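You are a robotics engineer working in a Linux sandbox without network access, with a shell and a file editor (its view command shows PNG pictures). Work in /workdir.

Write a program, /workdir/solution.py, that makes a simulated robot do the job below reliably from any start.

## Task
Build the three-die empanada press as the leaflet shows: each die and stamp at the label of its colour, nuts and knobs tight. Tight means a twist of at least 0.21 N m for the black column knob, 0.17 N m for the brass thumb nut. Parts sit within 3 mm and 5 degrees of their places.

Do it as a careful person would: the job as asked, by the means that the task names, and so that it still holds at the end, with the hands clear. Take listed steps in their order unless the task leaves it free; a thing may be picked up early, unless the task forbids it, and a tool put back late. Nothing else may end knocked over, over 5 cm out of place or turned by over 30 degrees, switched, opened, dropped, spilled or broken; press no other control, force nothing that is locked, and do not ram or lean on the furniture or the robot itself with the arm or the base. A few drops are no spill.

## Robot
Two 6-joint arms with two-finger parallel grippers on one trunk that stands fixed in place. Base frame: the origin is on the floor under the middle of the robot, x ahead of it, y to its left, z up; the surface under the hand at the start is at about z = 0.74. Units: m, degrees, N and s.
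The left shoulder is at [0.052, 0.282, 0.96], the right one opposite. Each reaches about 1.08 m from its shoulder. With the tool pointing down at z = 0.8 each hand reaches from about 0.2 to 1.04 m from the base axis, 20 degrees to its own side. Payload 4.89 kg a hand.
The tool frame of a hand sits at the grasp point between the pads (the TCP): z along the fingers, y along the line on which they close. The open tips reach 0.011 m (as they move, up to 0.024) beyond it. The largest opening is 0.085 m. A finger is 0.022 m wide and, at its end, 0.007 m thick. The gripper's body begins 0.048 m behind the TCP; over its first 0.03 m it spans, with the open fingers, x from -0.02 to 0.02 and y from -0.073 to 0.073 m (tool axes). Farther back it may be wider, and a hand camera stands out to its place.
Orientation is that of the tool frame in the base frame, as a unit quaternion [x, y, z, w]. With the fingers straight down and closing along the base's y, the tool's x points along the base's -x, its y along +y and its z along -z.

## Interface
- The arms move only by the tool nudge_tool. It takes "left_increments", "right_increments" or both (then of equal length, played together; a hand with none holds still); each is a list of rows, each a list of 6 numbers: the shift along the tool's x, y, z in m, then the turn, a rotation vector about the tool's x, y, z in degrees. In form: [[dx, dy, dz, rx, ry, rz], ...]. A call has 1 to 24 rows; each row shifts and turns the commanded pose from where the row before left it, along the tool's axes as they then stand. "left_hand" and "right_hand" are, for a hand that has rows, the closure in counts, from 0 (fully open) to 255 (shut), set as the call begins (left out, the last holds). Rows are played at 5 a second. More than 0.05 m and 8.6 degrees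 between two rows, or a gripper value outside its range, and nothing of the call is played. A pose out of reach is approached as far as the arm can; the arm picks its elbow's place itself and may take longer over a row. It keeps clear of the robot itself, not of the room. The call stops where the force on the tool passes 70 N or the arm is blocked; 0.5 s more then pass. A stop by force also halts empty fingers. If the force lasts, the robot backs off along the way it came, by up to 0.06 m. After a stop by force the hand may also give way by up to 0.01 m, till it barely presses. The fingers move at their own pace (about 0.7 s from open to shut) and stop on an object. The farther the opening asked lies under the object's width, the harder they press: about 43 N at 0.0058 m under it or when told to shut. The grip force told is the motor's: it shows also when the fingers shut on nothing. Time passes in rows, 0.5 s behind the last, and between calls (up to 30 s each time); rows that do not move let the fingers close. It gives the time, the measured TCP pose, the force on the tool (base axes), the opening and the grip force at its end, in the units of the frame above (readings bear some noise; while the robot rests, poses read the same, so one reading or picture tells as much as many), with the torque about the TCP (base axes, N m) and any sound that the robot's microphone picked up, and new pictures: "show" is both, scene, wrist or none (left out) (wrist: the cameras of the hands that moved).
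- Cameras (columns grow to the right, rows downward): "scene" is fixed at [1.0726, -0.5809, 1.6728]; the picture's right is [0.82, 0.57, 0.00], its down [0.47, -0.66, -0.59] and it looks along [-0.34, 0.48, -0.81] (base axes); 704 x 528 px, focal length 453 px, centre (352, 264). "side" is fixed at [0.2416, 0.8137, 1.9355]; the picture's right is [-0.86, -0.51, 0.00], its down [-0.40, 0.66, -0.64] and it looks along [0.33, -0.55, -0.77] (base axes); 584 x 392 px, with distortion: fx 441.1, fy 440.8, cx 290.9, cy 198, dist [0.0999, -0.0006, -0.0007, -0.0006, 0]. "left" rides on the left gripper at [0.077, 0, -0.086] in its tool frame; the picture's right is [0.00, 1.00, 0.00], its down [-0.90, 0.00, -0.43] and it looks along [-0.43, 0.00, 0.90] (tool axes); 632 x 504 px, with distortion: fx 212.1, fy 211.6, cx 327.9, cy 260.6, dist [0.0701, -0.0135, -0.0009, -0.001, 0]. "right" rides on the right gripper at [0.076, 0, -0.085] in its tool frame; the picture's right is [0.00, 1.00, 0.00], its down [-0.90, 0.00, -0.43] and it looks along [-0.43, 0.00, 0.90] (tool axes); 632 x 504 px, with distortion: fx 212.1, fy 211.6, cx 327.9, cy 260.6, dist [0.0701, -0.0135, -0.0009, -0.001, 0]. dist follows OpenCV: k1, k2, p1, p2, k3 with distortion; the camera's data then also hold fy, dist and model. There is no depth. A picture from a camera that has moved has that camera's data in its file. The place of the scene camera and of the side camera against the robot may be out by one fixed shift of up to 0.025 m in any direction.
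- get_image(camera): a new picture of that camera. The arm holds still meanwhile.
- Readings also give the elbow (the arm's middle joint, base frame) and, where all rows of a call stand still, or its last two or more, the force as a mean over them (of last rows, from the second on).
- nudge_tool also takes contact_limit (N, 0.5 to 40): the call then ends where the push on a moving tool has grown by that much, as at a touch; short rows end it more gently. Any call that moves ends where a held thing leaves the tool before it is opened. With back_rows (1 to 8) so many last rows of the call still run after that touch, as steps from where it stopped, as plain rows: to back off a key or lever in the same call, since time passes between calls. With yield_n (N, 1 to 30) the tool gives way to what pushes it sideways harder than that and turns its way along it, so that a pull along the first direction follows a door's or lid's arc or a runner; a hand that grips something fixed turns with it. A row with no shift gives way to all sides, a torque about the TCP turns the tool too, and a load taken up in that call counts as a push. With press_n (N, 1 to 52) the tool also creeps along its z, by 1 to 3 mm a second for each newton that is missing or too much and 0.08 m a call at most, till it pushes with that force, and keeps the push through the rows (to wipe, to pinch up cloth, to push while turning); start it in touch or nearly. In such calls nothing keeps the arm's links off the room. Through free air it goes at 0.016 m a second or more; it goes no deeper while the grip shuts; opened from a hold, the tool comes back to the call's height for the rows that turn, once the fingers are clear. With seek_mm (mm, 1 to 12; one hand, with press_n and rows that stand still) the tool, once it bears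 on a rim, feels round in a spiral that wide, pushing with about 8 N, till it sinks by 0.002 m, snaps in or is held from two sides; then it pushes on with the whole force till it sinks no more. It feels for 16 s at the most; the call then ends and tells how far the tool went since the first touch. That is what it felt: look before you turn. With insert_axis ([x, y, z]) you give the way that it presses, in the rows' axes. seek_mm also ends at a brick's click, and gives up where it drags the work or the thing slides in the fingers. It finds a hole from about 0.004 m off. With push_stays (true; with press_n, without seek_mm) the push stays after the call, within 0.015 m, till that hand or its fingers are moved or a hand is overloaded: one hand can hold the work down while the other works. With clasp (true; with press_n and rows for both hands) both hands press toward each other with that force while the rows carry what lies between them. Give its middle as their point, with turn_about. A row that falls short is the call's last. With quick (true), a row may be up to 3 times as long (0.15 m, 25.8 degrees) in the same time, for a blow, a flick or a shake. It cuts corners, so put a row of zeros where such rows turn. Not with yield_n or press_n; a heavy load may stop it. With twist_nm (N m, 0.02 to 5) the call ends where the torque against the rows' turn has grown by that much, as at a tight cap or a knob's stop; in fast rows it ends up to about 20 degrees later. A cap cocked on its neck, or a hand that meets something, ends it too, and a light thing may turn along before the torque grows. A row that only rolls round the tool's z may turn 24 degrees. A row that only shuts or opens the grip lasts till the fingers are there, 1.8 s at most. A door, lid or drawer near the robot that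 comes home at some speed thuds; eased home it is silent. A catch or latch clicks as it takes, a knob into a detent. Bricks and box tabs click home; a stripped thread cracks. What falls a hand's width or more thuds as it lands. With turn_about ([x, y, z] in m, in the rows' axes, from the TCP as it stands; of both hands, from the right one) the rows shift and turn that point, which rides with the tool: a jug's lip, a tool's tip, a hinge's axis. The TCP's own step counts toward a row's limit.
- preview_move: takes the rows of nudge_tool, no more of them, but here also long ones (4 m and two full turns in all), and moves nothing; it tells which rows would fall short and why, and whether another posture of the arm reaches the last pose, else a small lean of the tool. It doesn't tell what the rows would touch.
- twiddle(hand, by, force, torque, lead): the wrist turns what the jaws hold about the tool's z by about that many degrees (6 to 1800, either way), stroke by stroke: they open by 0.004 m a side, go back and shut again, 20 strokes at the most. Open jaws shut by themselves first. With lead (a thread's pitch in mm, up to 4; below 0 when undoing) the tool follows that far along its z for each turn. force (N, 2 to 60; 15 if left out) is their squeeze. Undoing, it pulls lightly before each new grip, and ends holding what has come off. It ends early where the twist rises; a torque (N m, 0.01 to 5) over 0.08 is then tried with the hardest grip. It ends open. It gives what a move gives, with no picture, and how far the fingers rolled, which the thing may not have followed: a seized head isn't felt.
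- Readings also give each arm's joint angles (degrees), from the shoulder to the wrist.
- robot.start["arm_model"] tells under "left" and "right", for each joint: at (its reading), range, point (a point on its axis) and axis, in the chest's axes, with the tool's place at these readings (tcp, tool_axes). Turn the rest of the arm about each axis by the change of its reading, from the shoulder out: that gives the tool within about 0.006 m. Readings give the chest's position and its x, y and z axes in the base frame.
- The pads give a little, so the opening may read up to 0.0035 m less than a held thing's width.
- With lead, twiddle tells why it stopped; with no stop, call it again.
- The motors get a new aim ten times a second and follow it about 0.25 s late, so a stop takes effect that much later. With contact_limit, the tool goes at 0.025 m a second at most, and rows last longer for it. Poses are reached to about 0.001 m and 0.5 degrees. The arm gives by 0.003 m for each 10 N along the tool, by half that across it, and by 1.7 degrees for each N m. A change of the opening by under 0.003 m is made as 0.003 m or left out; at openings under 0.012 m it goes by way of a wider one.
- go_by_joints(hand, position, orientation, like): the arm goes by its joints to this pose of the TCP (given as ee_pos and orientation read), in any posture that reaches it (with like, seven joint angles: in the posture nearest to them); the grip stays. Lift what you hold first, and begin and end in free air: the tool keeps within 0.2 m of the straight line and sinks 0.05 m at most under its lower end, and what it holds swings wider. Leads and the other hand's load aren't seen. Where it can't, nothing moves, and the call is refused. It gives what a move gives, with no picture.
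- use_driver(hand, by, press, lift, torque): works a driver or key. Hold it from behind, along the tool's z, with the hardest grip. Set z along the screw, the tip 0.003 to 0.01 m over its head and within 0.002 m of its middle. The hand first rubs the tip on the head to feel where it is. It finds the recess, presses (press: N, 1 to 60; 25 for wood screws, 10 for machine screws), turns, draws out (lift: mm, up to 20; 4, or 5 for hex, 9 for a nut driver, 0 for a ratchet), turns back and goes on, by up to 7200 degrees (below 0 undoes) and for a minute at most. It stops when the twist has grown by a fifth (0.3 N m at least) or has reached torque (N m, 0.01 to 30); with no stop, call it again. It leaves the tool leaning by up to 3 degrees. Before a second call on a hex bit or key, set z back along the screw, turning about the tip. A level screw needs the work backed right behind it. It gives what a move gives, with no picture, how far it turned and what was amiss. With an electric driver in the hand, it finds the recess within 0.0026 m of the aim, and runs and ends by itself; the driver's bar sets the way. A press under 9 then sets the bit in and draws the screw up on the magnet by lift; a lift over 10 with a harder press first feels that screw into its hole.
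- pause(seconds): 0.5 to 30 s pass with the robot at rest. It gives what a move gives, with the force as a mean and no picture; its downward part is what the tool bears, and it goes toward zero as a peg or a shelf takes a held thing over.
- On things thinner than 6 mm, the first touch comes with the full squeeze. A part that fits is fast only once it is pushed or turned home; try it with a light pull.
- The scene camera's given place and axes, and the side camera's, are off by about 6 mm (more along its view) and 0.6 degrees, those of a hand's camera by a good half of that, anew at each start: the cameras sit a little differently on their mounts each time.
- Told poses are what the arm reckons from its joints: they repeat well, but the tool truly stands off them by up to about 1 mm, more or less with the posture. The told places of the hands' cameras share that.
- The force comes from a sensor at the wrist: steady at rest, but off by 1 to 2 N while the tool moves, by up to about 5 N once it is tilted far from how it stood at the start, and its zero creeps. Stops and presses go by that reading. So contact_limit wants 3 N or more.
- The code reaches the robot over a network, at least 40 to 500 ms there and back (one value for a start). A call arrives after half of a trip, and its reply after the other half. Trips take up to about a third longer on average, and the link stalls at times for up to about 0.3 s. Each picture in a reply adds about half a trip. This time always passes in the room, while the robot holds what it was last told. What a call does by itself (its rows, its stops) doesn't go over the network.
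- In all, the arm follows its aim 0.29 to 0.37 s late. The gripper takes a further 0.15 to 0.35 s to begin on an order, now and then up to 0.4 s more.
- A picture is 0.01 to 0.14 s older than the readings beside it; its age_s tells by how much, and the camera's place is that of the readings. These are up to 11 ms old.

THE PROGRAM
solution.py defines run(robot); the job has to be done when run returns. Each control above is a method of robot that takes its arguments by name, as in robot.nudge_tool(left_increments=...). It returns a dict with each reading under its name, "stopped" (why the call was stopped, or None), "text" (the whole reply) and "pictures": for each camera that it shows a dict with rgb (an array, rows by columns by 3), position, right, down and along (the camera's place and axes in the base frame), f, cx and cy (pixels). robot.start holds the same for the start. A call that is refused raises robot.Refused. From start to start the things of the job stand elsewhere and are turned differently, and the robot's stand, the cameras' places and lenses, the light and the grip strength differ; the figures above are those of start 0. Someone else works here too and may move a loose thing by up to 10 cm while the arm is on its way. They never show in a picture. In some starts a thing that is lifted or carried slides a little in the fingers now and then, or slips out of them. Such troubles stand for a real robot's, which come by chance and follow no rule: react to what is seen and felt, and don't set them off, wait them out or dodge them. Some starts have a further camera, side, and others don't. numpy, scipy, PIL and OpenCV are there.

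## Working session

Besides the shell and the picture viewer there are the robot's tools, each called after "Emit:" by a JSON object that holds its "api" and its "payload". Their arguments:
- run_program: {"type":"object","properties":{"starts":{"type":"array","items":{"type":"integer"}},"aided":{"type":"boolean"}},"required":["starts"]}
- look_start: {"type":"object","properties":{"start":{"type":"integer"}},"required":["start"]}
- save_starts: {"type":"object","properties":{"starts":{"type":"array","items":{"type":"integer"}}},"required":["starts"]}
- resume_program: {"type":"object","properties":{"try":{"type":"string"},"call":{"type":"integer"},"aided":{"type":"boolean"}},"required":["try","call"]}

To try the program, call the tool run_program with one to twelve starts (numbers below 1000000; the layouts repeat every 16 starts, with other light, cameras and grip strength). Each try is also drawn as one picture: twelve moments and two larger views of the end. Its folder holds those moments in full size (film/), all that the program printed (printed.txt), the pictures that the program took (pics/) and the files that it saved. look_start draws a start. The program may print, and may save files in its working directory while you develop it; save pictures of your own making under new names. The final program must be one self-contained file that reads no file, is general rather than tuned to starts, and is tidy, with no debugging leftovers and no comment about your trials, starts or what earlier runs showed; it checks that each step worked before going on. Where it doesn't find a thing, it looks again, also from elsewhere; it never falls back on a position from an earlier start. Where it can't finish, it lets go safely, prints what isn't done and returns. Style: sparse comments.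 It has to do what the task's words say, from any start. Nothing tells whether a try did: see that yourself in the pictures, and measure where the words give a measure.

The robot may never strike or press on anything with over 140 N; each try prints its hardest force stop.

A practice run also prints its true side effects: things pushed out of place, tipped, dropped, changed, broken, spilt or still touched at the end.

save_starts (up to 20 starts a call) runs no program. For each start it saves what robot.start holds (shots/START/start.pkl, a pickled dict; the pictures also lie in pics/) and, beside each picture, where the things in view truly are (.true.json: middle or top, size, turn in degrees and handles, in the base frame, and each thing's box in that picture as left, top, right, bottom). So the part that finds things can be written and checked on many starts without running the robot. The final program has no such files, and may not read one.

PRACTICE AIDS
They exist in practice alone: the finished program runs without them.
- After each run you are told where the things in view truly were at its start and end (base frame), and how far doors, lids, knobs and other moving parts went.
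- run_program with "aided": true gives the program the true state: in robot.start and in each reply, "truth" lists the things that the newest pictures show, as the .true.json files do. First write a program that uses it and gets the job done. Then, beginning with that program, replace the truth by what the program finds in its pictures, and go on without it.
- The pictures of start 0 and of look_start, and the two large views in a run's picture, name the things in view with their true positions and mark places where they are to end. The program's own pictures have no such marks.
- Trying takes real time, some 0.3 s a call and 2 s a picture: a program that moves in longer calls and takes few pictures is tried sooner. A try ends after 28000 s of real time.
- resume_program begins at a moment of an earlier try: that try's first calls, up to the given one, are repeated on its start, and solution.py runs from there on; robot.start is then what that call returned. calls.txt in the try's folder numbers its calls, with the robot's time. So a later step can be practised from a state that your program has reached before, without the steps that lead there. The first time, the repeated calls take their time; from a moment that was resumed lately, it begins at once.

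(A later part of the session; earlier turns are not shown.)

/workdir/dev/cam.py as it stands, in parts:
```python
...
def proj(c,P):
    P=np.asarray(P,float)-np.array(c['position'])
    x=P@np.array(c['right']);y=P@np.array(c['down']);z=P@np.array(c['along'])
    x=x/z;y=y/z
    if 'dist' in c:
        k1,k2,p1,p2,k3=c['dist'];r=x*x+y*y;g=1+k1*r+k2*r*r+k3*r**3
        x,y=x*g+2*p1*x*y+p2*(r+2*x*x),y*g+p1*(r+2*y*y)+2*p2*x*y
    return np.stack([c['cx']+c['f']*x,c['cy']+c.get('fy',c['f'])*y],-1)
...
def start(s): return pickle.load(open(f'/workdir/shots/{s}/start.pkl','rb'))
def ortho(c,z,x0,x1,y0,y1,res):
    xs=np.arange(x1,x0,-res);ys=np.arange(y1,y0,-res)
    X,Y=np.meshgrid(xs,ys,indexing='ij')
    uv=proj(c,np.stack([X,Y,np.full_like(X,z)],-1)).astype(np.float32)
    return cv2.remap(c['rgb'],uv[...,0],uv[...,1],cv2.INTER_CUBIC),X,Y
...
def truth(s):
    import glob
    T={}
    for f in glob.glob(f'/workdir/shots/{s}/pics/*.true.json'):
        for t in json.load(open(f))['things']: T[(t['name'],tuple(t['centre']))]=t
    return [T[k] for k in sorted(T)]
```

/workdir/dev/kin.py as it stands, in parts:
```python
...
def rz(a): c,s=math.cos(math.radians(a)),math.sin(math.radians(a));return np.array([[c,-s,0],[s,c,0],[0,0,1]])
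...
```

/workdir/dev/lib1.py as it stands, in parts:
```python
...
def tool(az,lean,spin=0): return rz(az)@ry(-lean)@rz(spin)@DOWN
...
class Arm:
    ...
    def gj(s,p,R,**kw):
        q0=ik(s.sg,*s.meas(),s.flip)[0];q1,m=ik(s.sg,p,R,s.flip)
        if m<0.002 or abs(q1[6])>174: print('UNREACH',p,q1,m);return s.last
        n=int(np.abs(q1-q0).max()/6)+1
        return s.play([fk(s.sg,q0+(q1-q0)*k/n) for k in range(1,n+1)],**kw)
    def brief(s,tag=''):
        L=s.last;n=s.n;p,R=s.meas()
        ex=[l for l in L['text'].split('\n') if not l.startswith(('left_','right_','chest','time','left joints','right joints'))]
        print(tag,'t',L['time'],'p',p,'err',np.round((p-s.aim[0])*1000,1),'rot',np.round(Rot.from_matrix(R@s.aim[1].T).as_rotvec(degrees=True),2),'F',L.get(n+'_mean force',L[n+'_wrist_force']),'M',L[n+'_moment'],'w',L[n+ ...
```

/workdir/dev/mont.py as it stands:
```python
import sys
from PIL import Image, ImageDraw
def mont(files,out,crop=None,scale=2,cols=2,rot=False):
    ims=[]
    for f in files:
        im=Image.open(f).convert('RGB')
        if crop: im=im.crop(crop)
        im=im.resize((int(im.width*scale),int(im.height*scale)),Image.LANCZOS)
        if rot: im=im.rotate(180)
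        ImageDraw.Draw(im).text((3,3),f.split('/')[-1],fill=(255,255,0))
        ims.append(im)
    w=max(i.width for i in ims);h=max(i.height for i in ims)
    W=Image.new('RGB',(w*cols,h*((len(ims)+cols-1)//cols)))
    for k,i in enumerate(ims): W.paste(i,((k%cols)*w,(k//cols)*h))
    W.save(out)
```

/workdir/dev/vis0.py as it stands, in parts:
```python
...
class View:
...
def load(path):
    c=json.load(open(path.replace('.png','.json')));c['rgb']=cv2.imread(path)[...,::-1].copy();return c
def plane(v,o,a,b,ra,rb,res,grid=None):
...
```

View /workdir/pics/a.png

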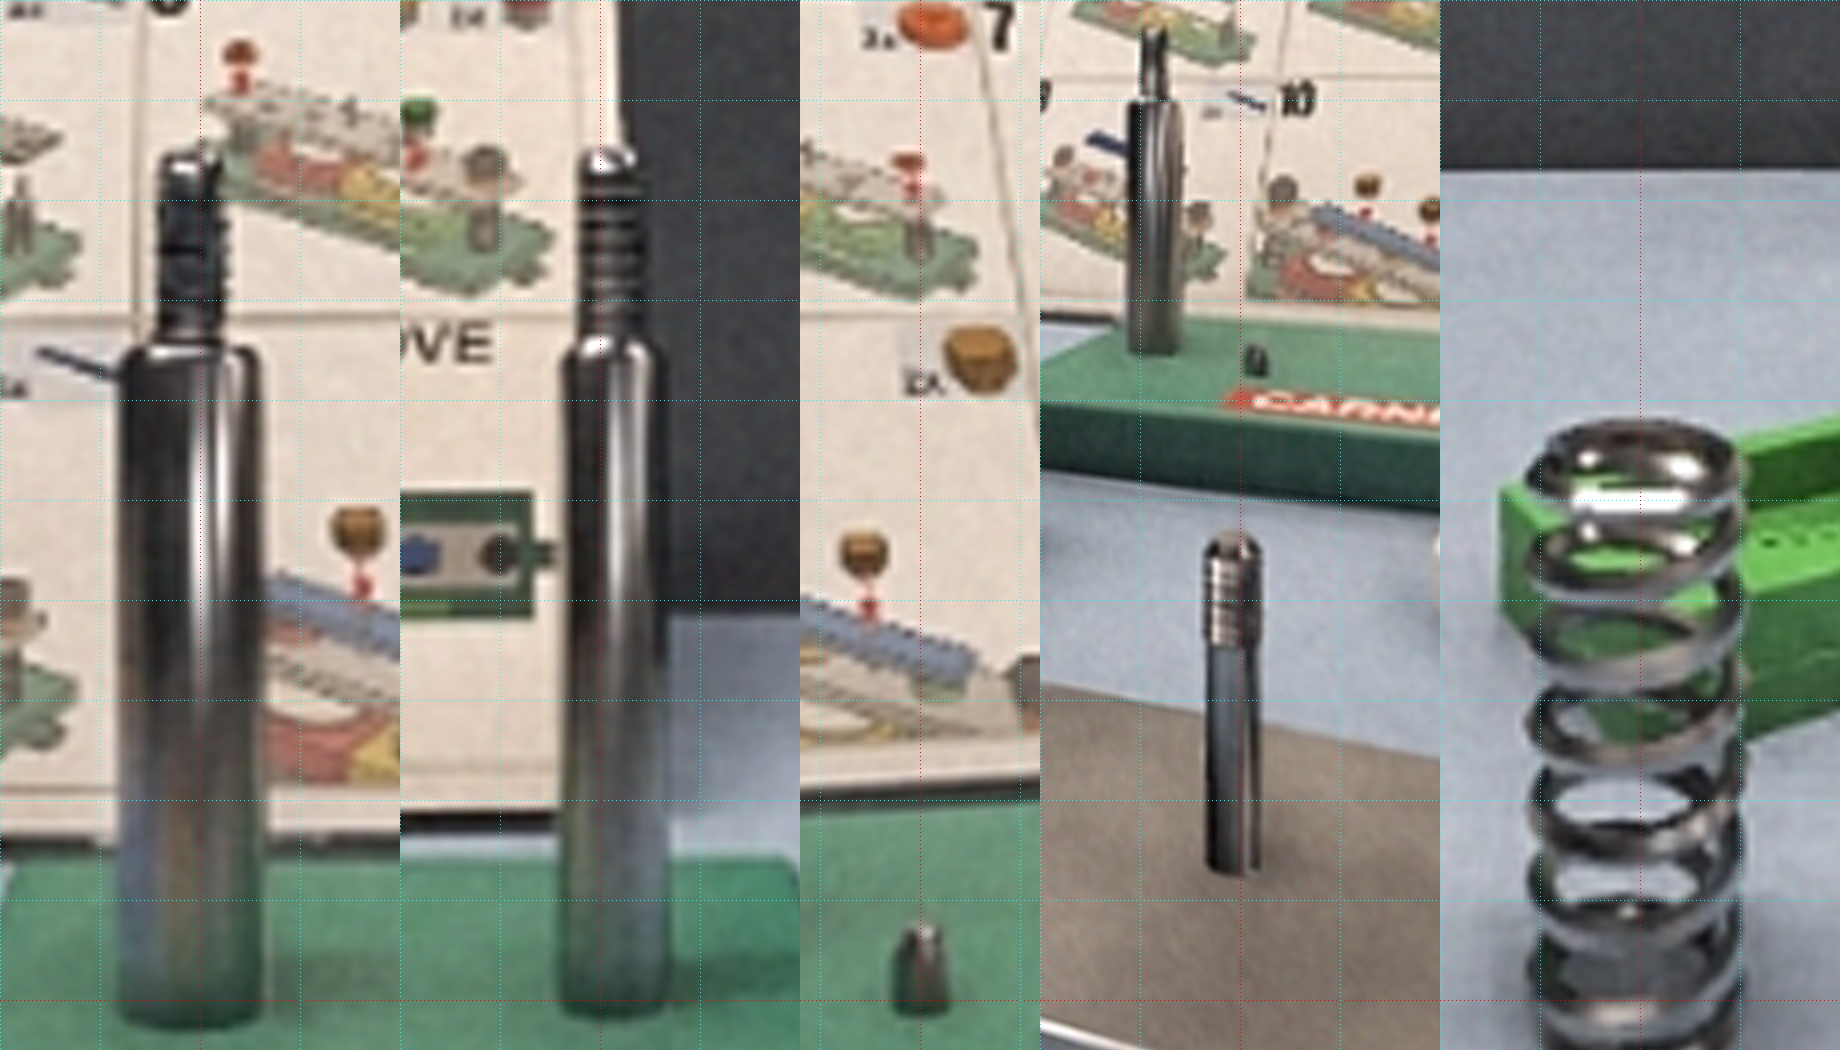

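View /workdir/pics/b.png

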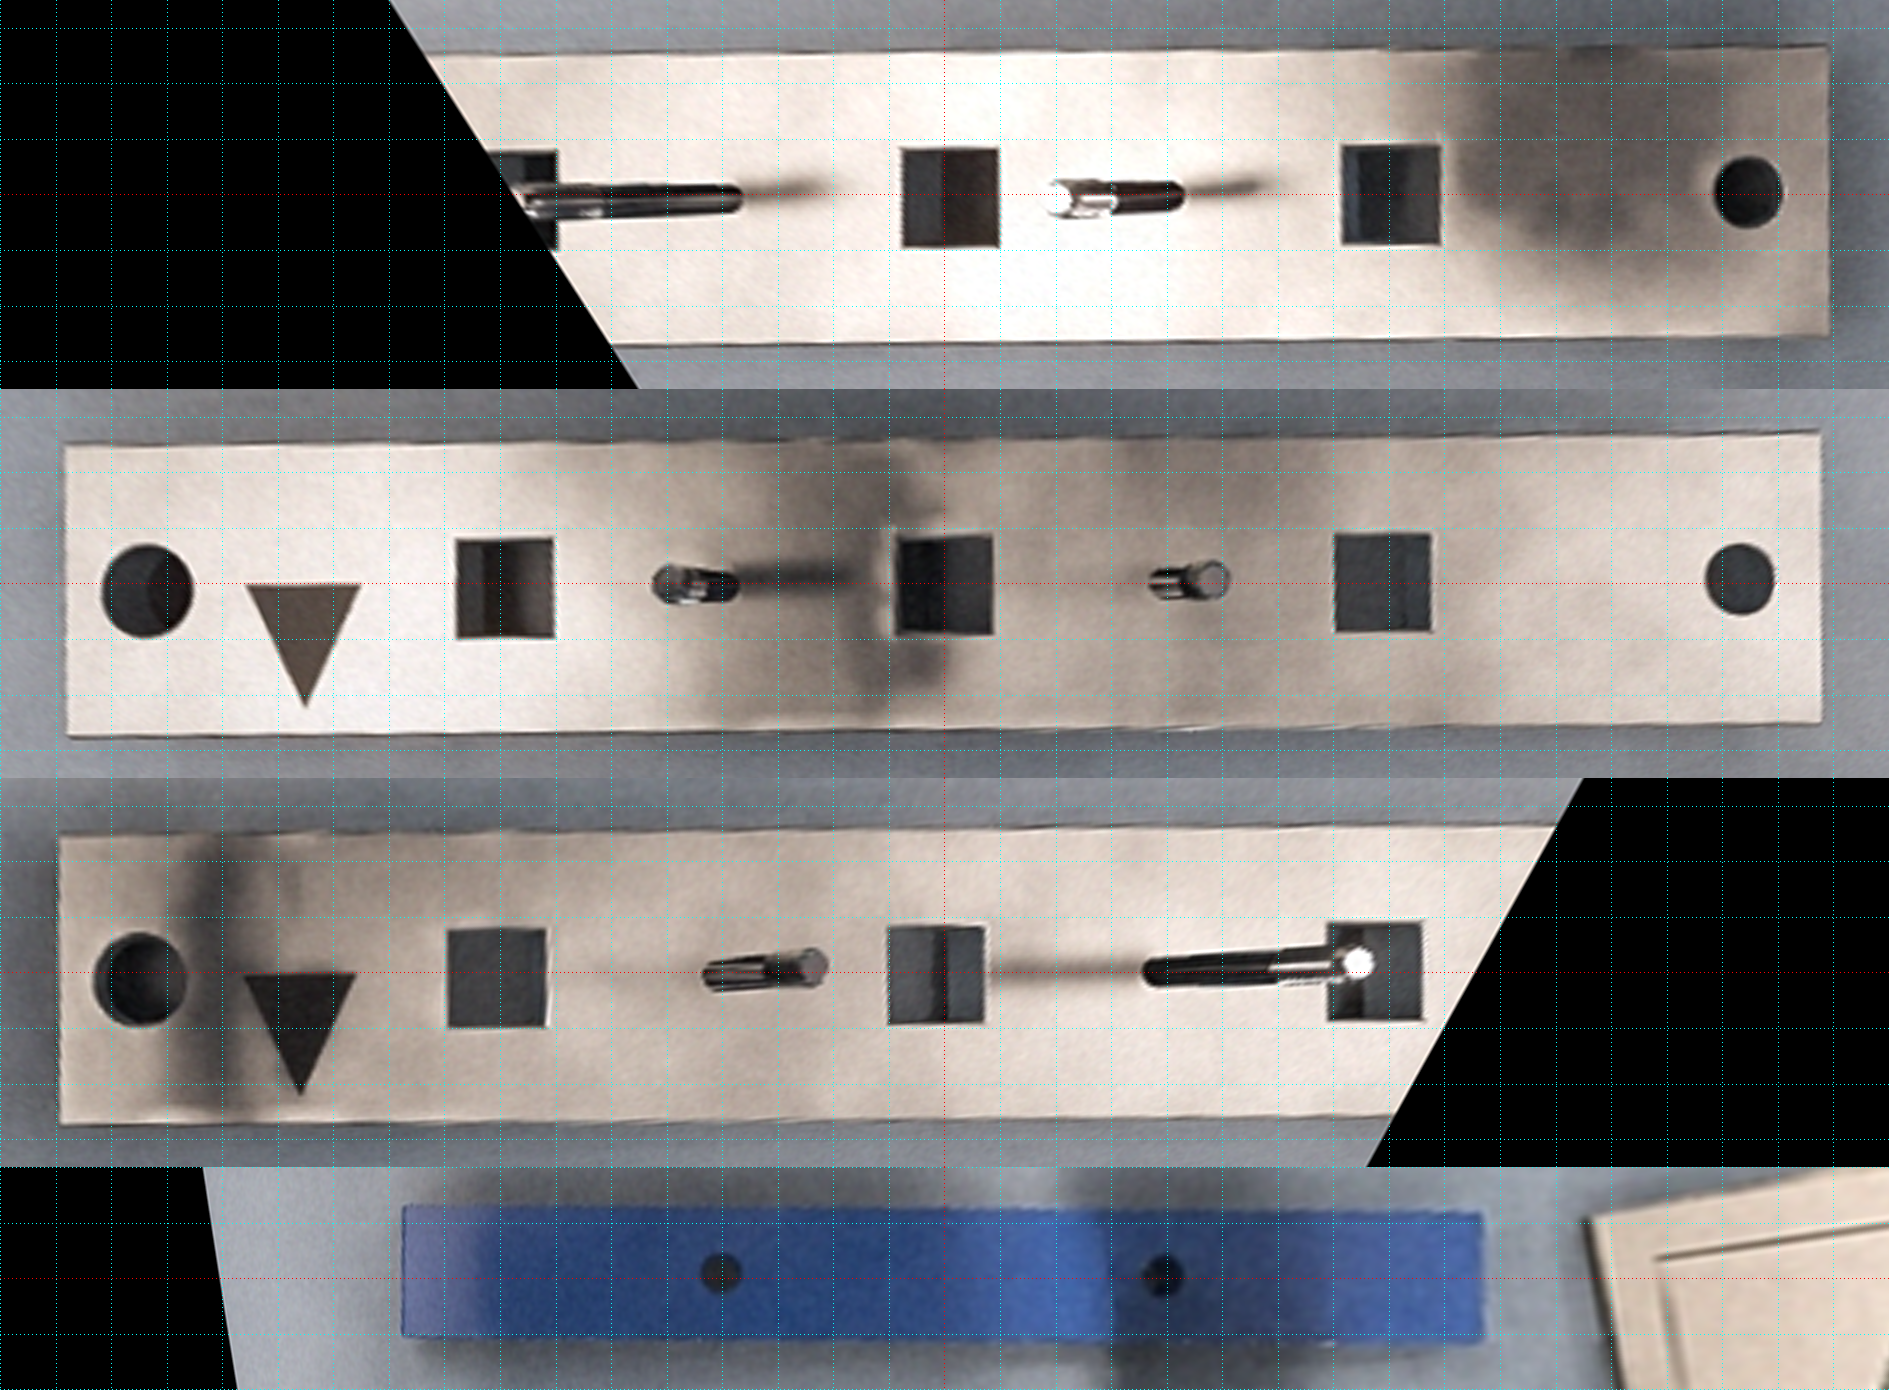

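```bash
cd /workdir/dev; cat > m1.py <<'E'
from vis0 import *
from kin import rz
x=np.load('cal0.npy');P='/workdir/runs/005_start0/pics/';P4='/workdir/runs/004_start0/pics/'
G=lambda n,P=P:View(load(P+f'{n:03d}_left.png'),x[:6])
ex,ey,ez=np.eye(3)
def facing(v,o,ra,rb,res=0.0001):
    d=np.array(o)-v.C;d[2]=0;d/=np.linalg.norm(d);print(np.degrees(np.arctan2(v.C[2]-o[2],np.linalg.norm((o-v.C)[:2]))))
    return plane(v,o,np.cross(d,ez),-ez,ra,rb,res,0.005)
def top(v,o,yaw,ra,rb,res=0.00015):
    R=rz(yaw);return plane(v,o,R[:,0],-R[:,1],ra,rb,res,0.005)
r=(-0.045,0.045),(-0.03,0.03)
a=np.hstack([top(G(31,P4),[0.641,0.282,0.76],66,*r),top(G(32,P4),[0.69,0.385,0.752],-113,*r),top(G(105),[0.819,0.201,0.76],-90,*r)])
H=lambda n:View(load(P4+f'{n:03d}_right.png'))
r=(-0.0225,0.0225),(-0.045,0.015)
b=np.hstack([facing(H(42),[0.678,-0.203,0.74],*r),facing(H(39),[0.678+0.107,-0.185,0.74],*r),facing(H(42),[0.78,-0.27,0.74],*r),facing(G(98),[0.782,-0.08,0.74],*r)])
cv2.imwrite('/workdir/pics/a.png',np.vstack([a[:,:1800],b[:,:1800]])[...,::-1])
from mont import *
mont([P+'098_left.png',P4+'042_right.png'],'/workdir/pics/b.png',(60,0,460,260),2.4,2,True)
E
python3 m1.py
```

```text
56.0027802813119
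30.340676710029296
32.44293121340142
35.14471523036515
```

View /workdir/pics/a.png

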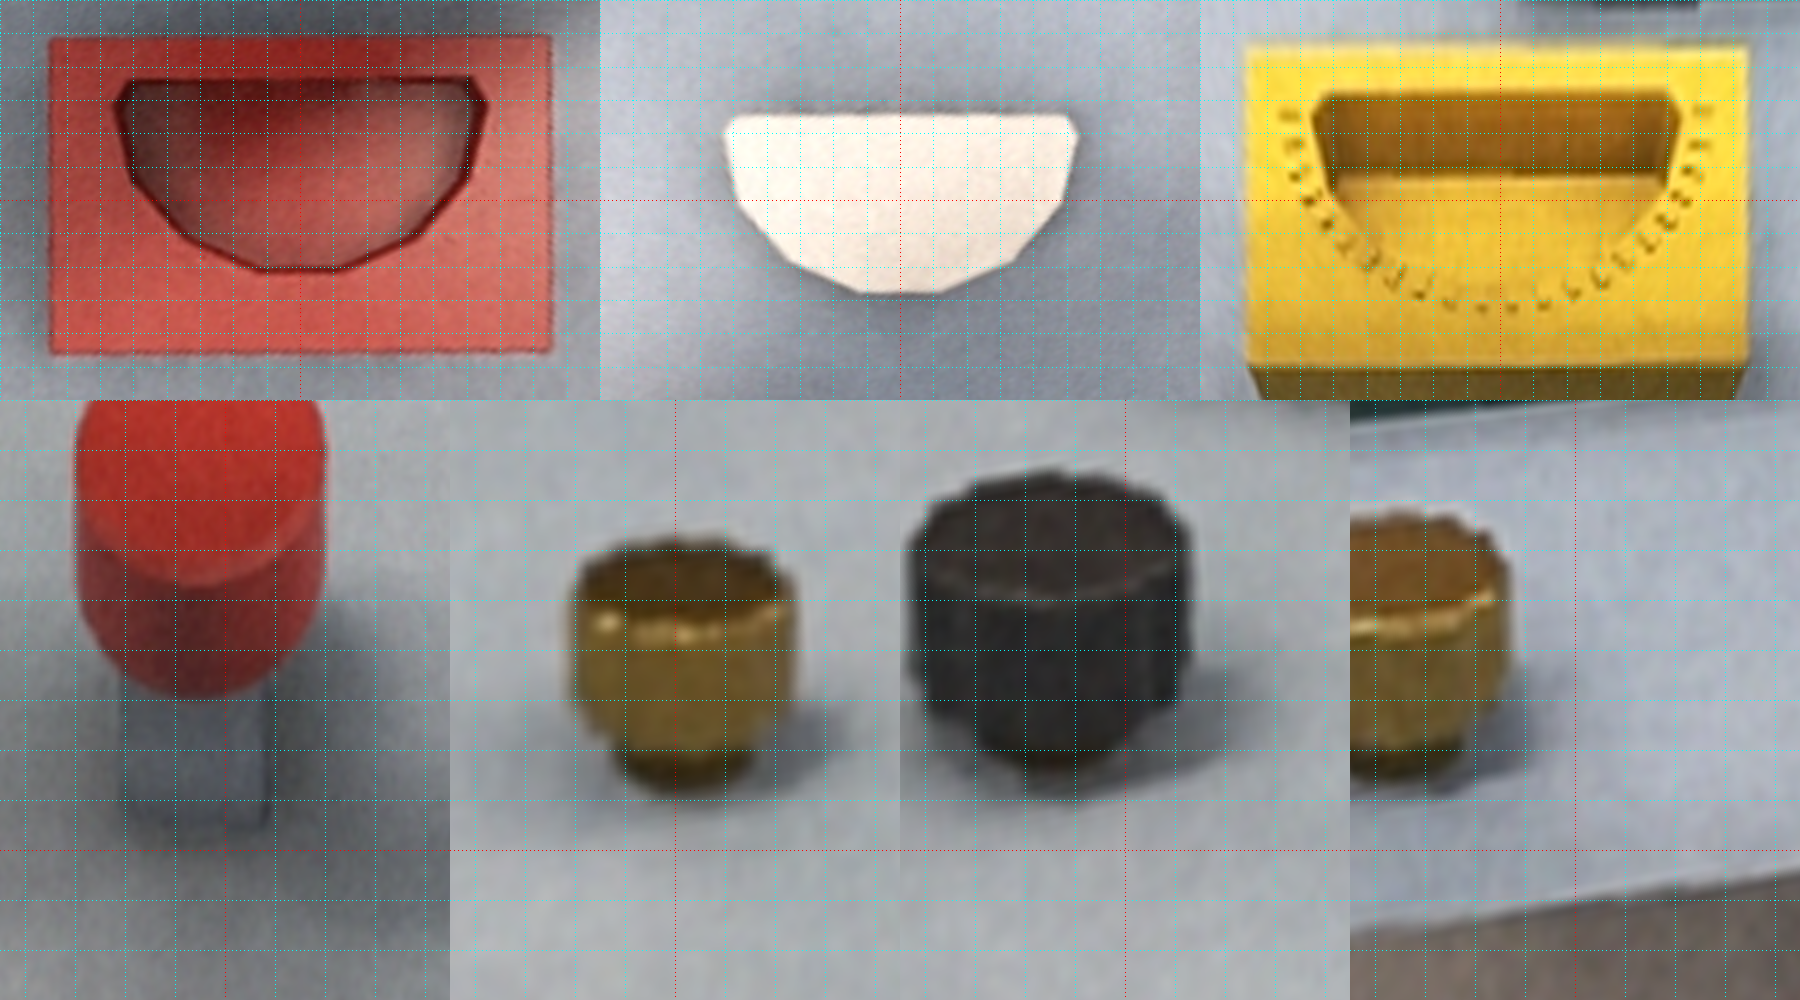

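View /workdir/pics/b.png

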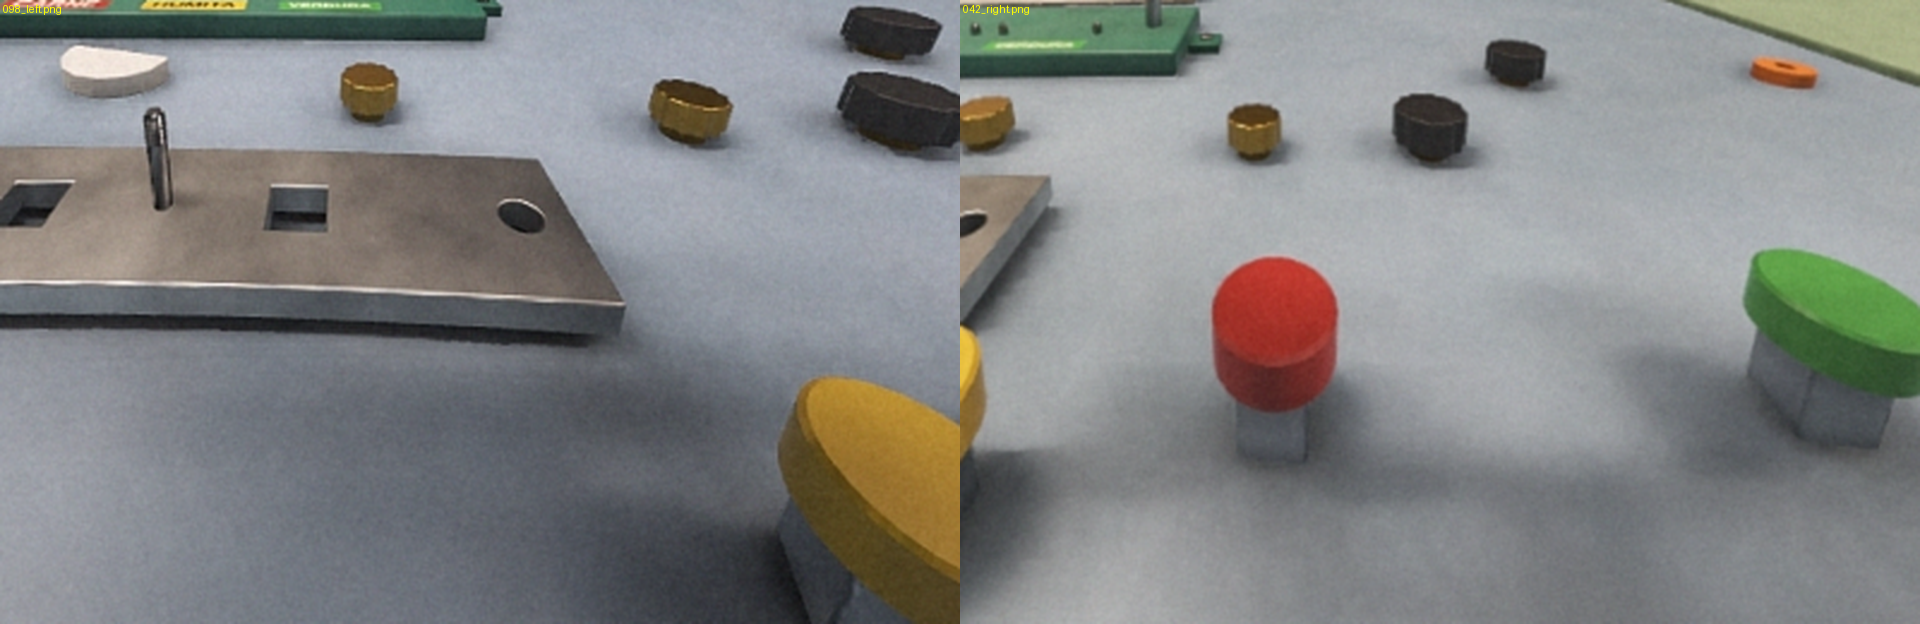

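```bash
cd /workdir/dev; cat > col0.py <<'E'
from cam import *
import collections
D=collections.defaultdict(list)
for s in range(16):
    P=start(s)['pictures'];T=truth(s)
    for n in ('left','right'):
        c=P[n];im,X,Y=ortho(c,0.74,0.66,0.9,c['position'][1]-0.25,c['position'][1]+0.25,0.004)
        px=im.reshape(-1,3).astype(float);px=px[px.max(1)>70];tab=np.median(px,0)
        D['table'].append(tab)
        for t in T:
            p=np.array(t['centre']);p[2]=t['foot_top_z'][1];a=np.radians(t['yaw'])
            off={'die':(0.0,-0.018),'lar':(0.008,0),'ten':(0.11,0.0),'bar':(0,0)}.get(t['name'][-3:],(0,0))
            if 'platen' in t['name']: p[2]=0.754
            p[:2]+=[off[0]*np.cos(a)-off[1]*np.sin(a),off[0]*np.sin(a)+off[1]*np.cos(a)]
            u,v=proj(c,p)
            if 20<u<610 and 10<v<290:
                col=np.median(c['rgb'][int(v)-1:int(v)+2,int(u)-1:int(u)+2].reshape(-1,3),0)
                D[t['name']].append(np.log((col+10)/(tab+10)))
np.set_printoptions(precision=2,suppress=True,linewidth=200)
print(np.array(D.pop('table')).astype(int).tolist())
for k,v in sorted(D.items()):
    v=np.array(v);f=np.stack([v.mean(1),v[:,0]-v[:,1],v[:,1]-v[:,2]],1)
    print(f'{k:24s}',len(v),'L',np.percentile(f[:,0],[5,50,95]),'R-G',np.percentile(f[:,1],[5,50,95]),'G-B',np.percentile(f[:,2],[5,50,95]))
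E
python3 col0.py; cd /workdir; cat dev/lib1.py > solution.py; cat >> solution.py <<'E'
def run(robot):
    sh={'last':robot.start};L=Arm(robot,'left',sh);Rr=Arm(robot,'right',sh)
    Rr.gj([0.55,-0.55,1.1],tool(0,0,0))
    for A in (L,Rr):
        g=A.sg;y0=0.04
        for p,R in (([0.76,y0+g*0.46,0.98],tool(0,15,0)),([0.76,y0+g*0.22,0.98],tool(0,15,0)),([0.88,y0+g*0.04,0.93],tool(0,35,0)),([0.88,y0+g*0.12,0.95],tool(0,20,-90*g)),([0.88,y0+g*0.03,0.91],tool(10*g,45,180)),([0.72,y0+g*0.3,0.97],tool(20*g,12,180))):
            A.gj(p,R,show='wrist',still=1);A.brief()
        if g>0: A.gj([0.55,0.6,1.1],tool(30,0,180))
E
```

```text
[[161, 163, 166], [171, 173, 175], [182, 190, 202], [157, 165, 173], [194, 195, 197], [172, 180, 187], [188, 191, 204], [194, 199, 207], [196, 198, 204], [205, 213, 216], [209, 221, 235], [189, 195, 205], [220, 219, 218], [196, 199, 197], [196, 206, 213], [147, 159, 169], [208, 211, 210], [174, 178, 180], [153, 154, 157], [189, 201, 213], [186, 194, 198], [189, 192, 193], [206, 209, 215], [187, 191, 200], [225, 230, 237], [164, 169, 177], [222, 224, 230], [167, 172, 177], [185, 200, 216], [170, 182, 197], [175, 180, 186], [159, 161, 168]]
black column knob        10 L [-1.1  -0.93 -0.68] R-G [0.09 0.11 0.12] G-B [0.07 0.08 0.1 ]
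blue clamp bar           8 L [-0.48 -0.4  -0.27] R-G [-0.37 -0.29 -0.18] G-B [-0.43 -0.38 -0.33]
crimping platen          30 L [-0.26  0.05  0.36] R-G [0.03 0.08 0.1 ] G-B [0.04 0.09 0.1 ]
ejector pad              26 L [0.1  0.19 0.31] R-G [-0.    0.04  0.06] G-B [0.   0.05 0.09]
green empanada die       3 L [-0.75 -0.47 -0.28] R-G [-0.49 -0.41 -0.35] G-B [0.59 0.59 0.64]
green flavour stamp      22 L [-0.39 -0.35 -0.26] R-G [-0.44 -0.38 -0.26] G-B [0.54 0.63 0.71]
red empanada die         23 L [-0.6  -0.34 -0.18] R-G [0.45 0.67 0.87] G-B [0.08 0.14 0.16]
red flavour stamp        26 L [-0.57 -0.41 -0.27] R-G [0.64 0.82 0.96] G-B [0.14 0.15 0.18]
return spring            9 L [-0.9  -0.45 -0.02] R-G [0.   0.01 0.03] G-B [0.   0.01 0.03]
stop collar              17 L [-0.72 -0.28 -0.06] R-G [0.13 0.42 0.65] G-B [0.12 0.53 0.78]
yellow empanada die      12 L [-0.29 -0.06  0.  ] R-G [0.02 0.13 0.18] G-B [0.4  0.66 0.94]
yellow flavour stamp     20 L [-0.22 -0.14 -0.05] R-G [0.11 0.16 0.19] G-B [0.74 0.94 1.05]
```

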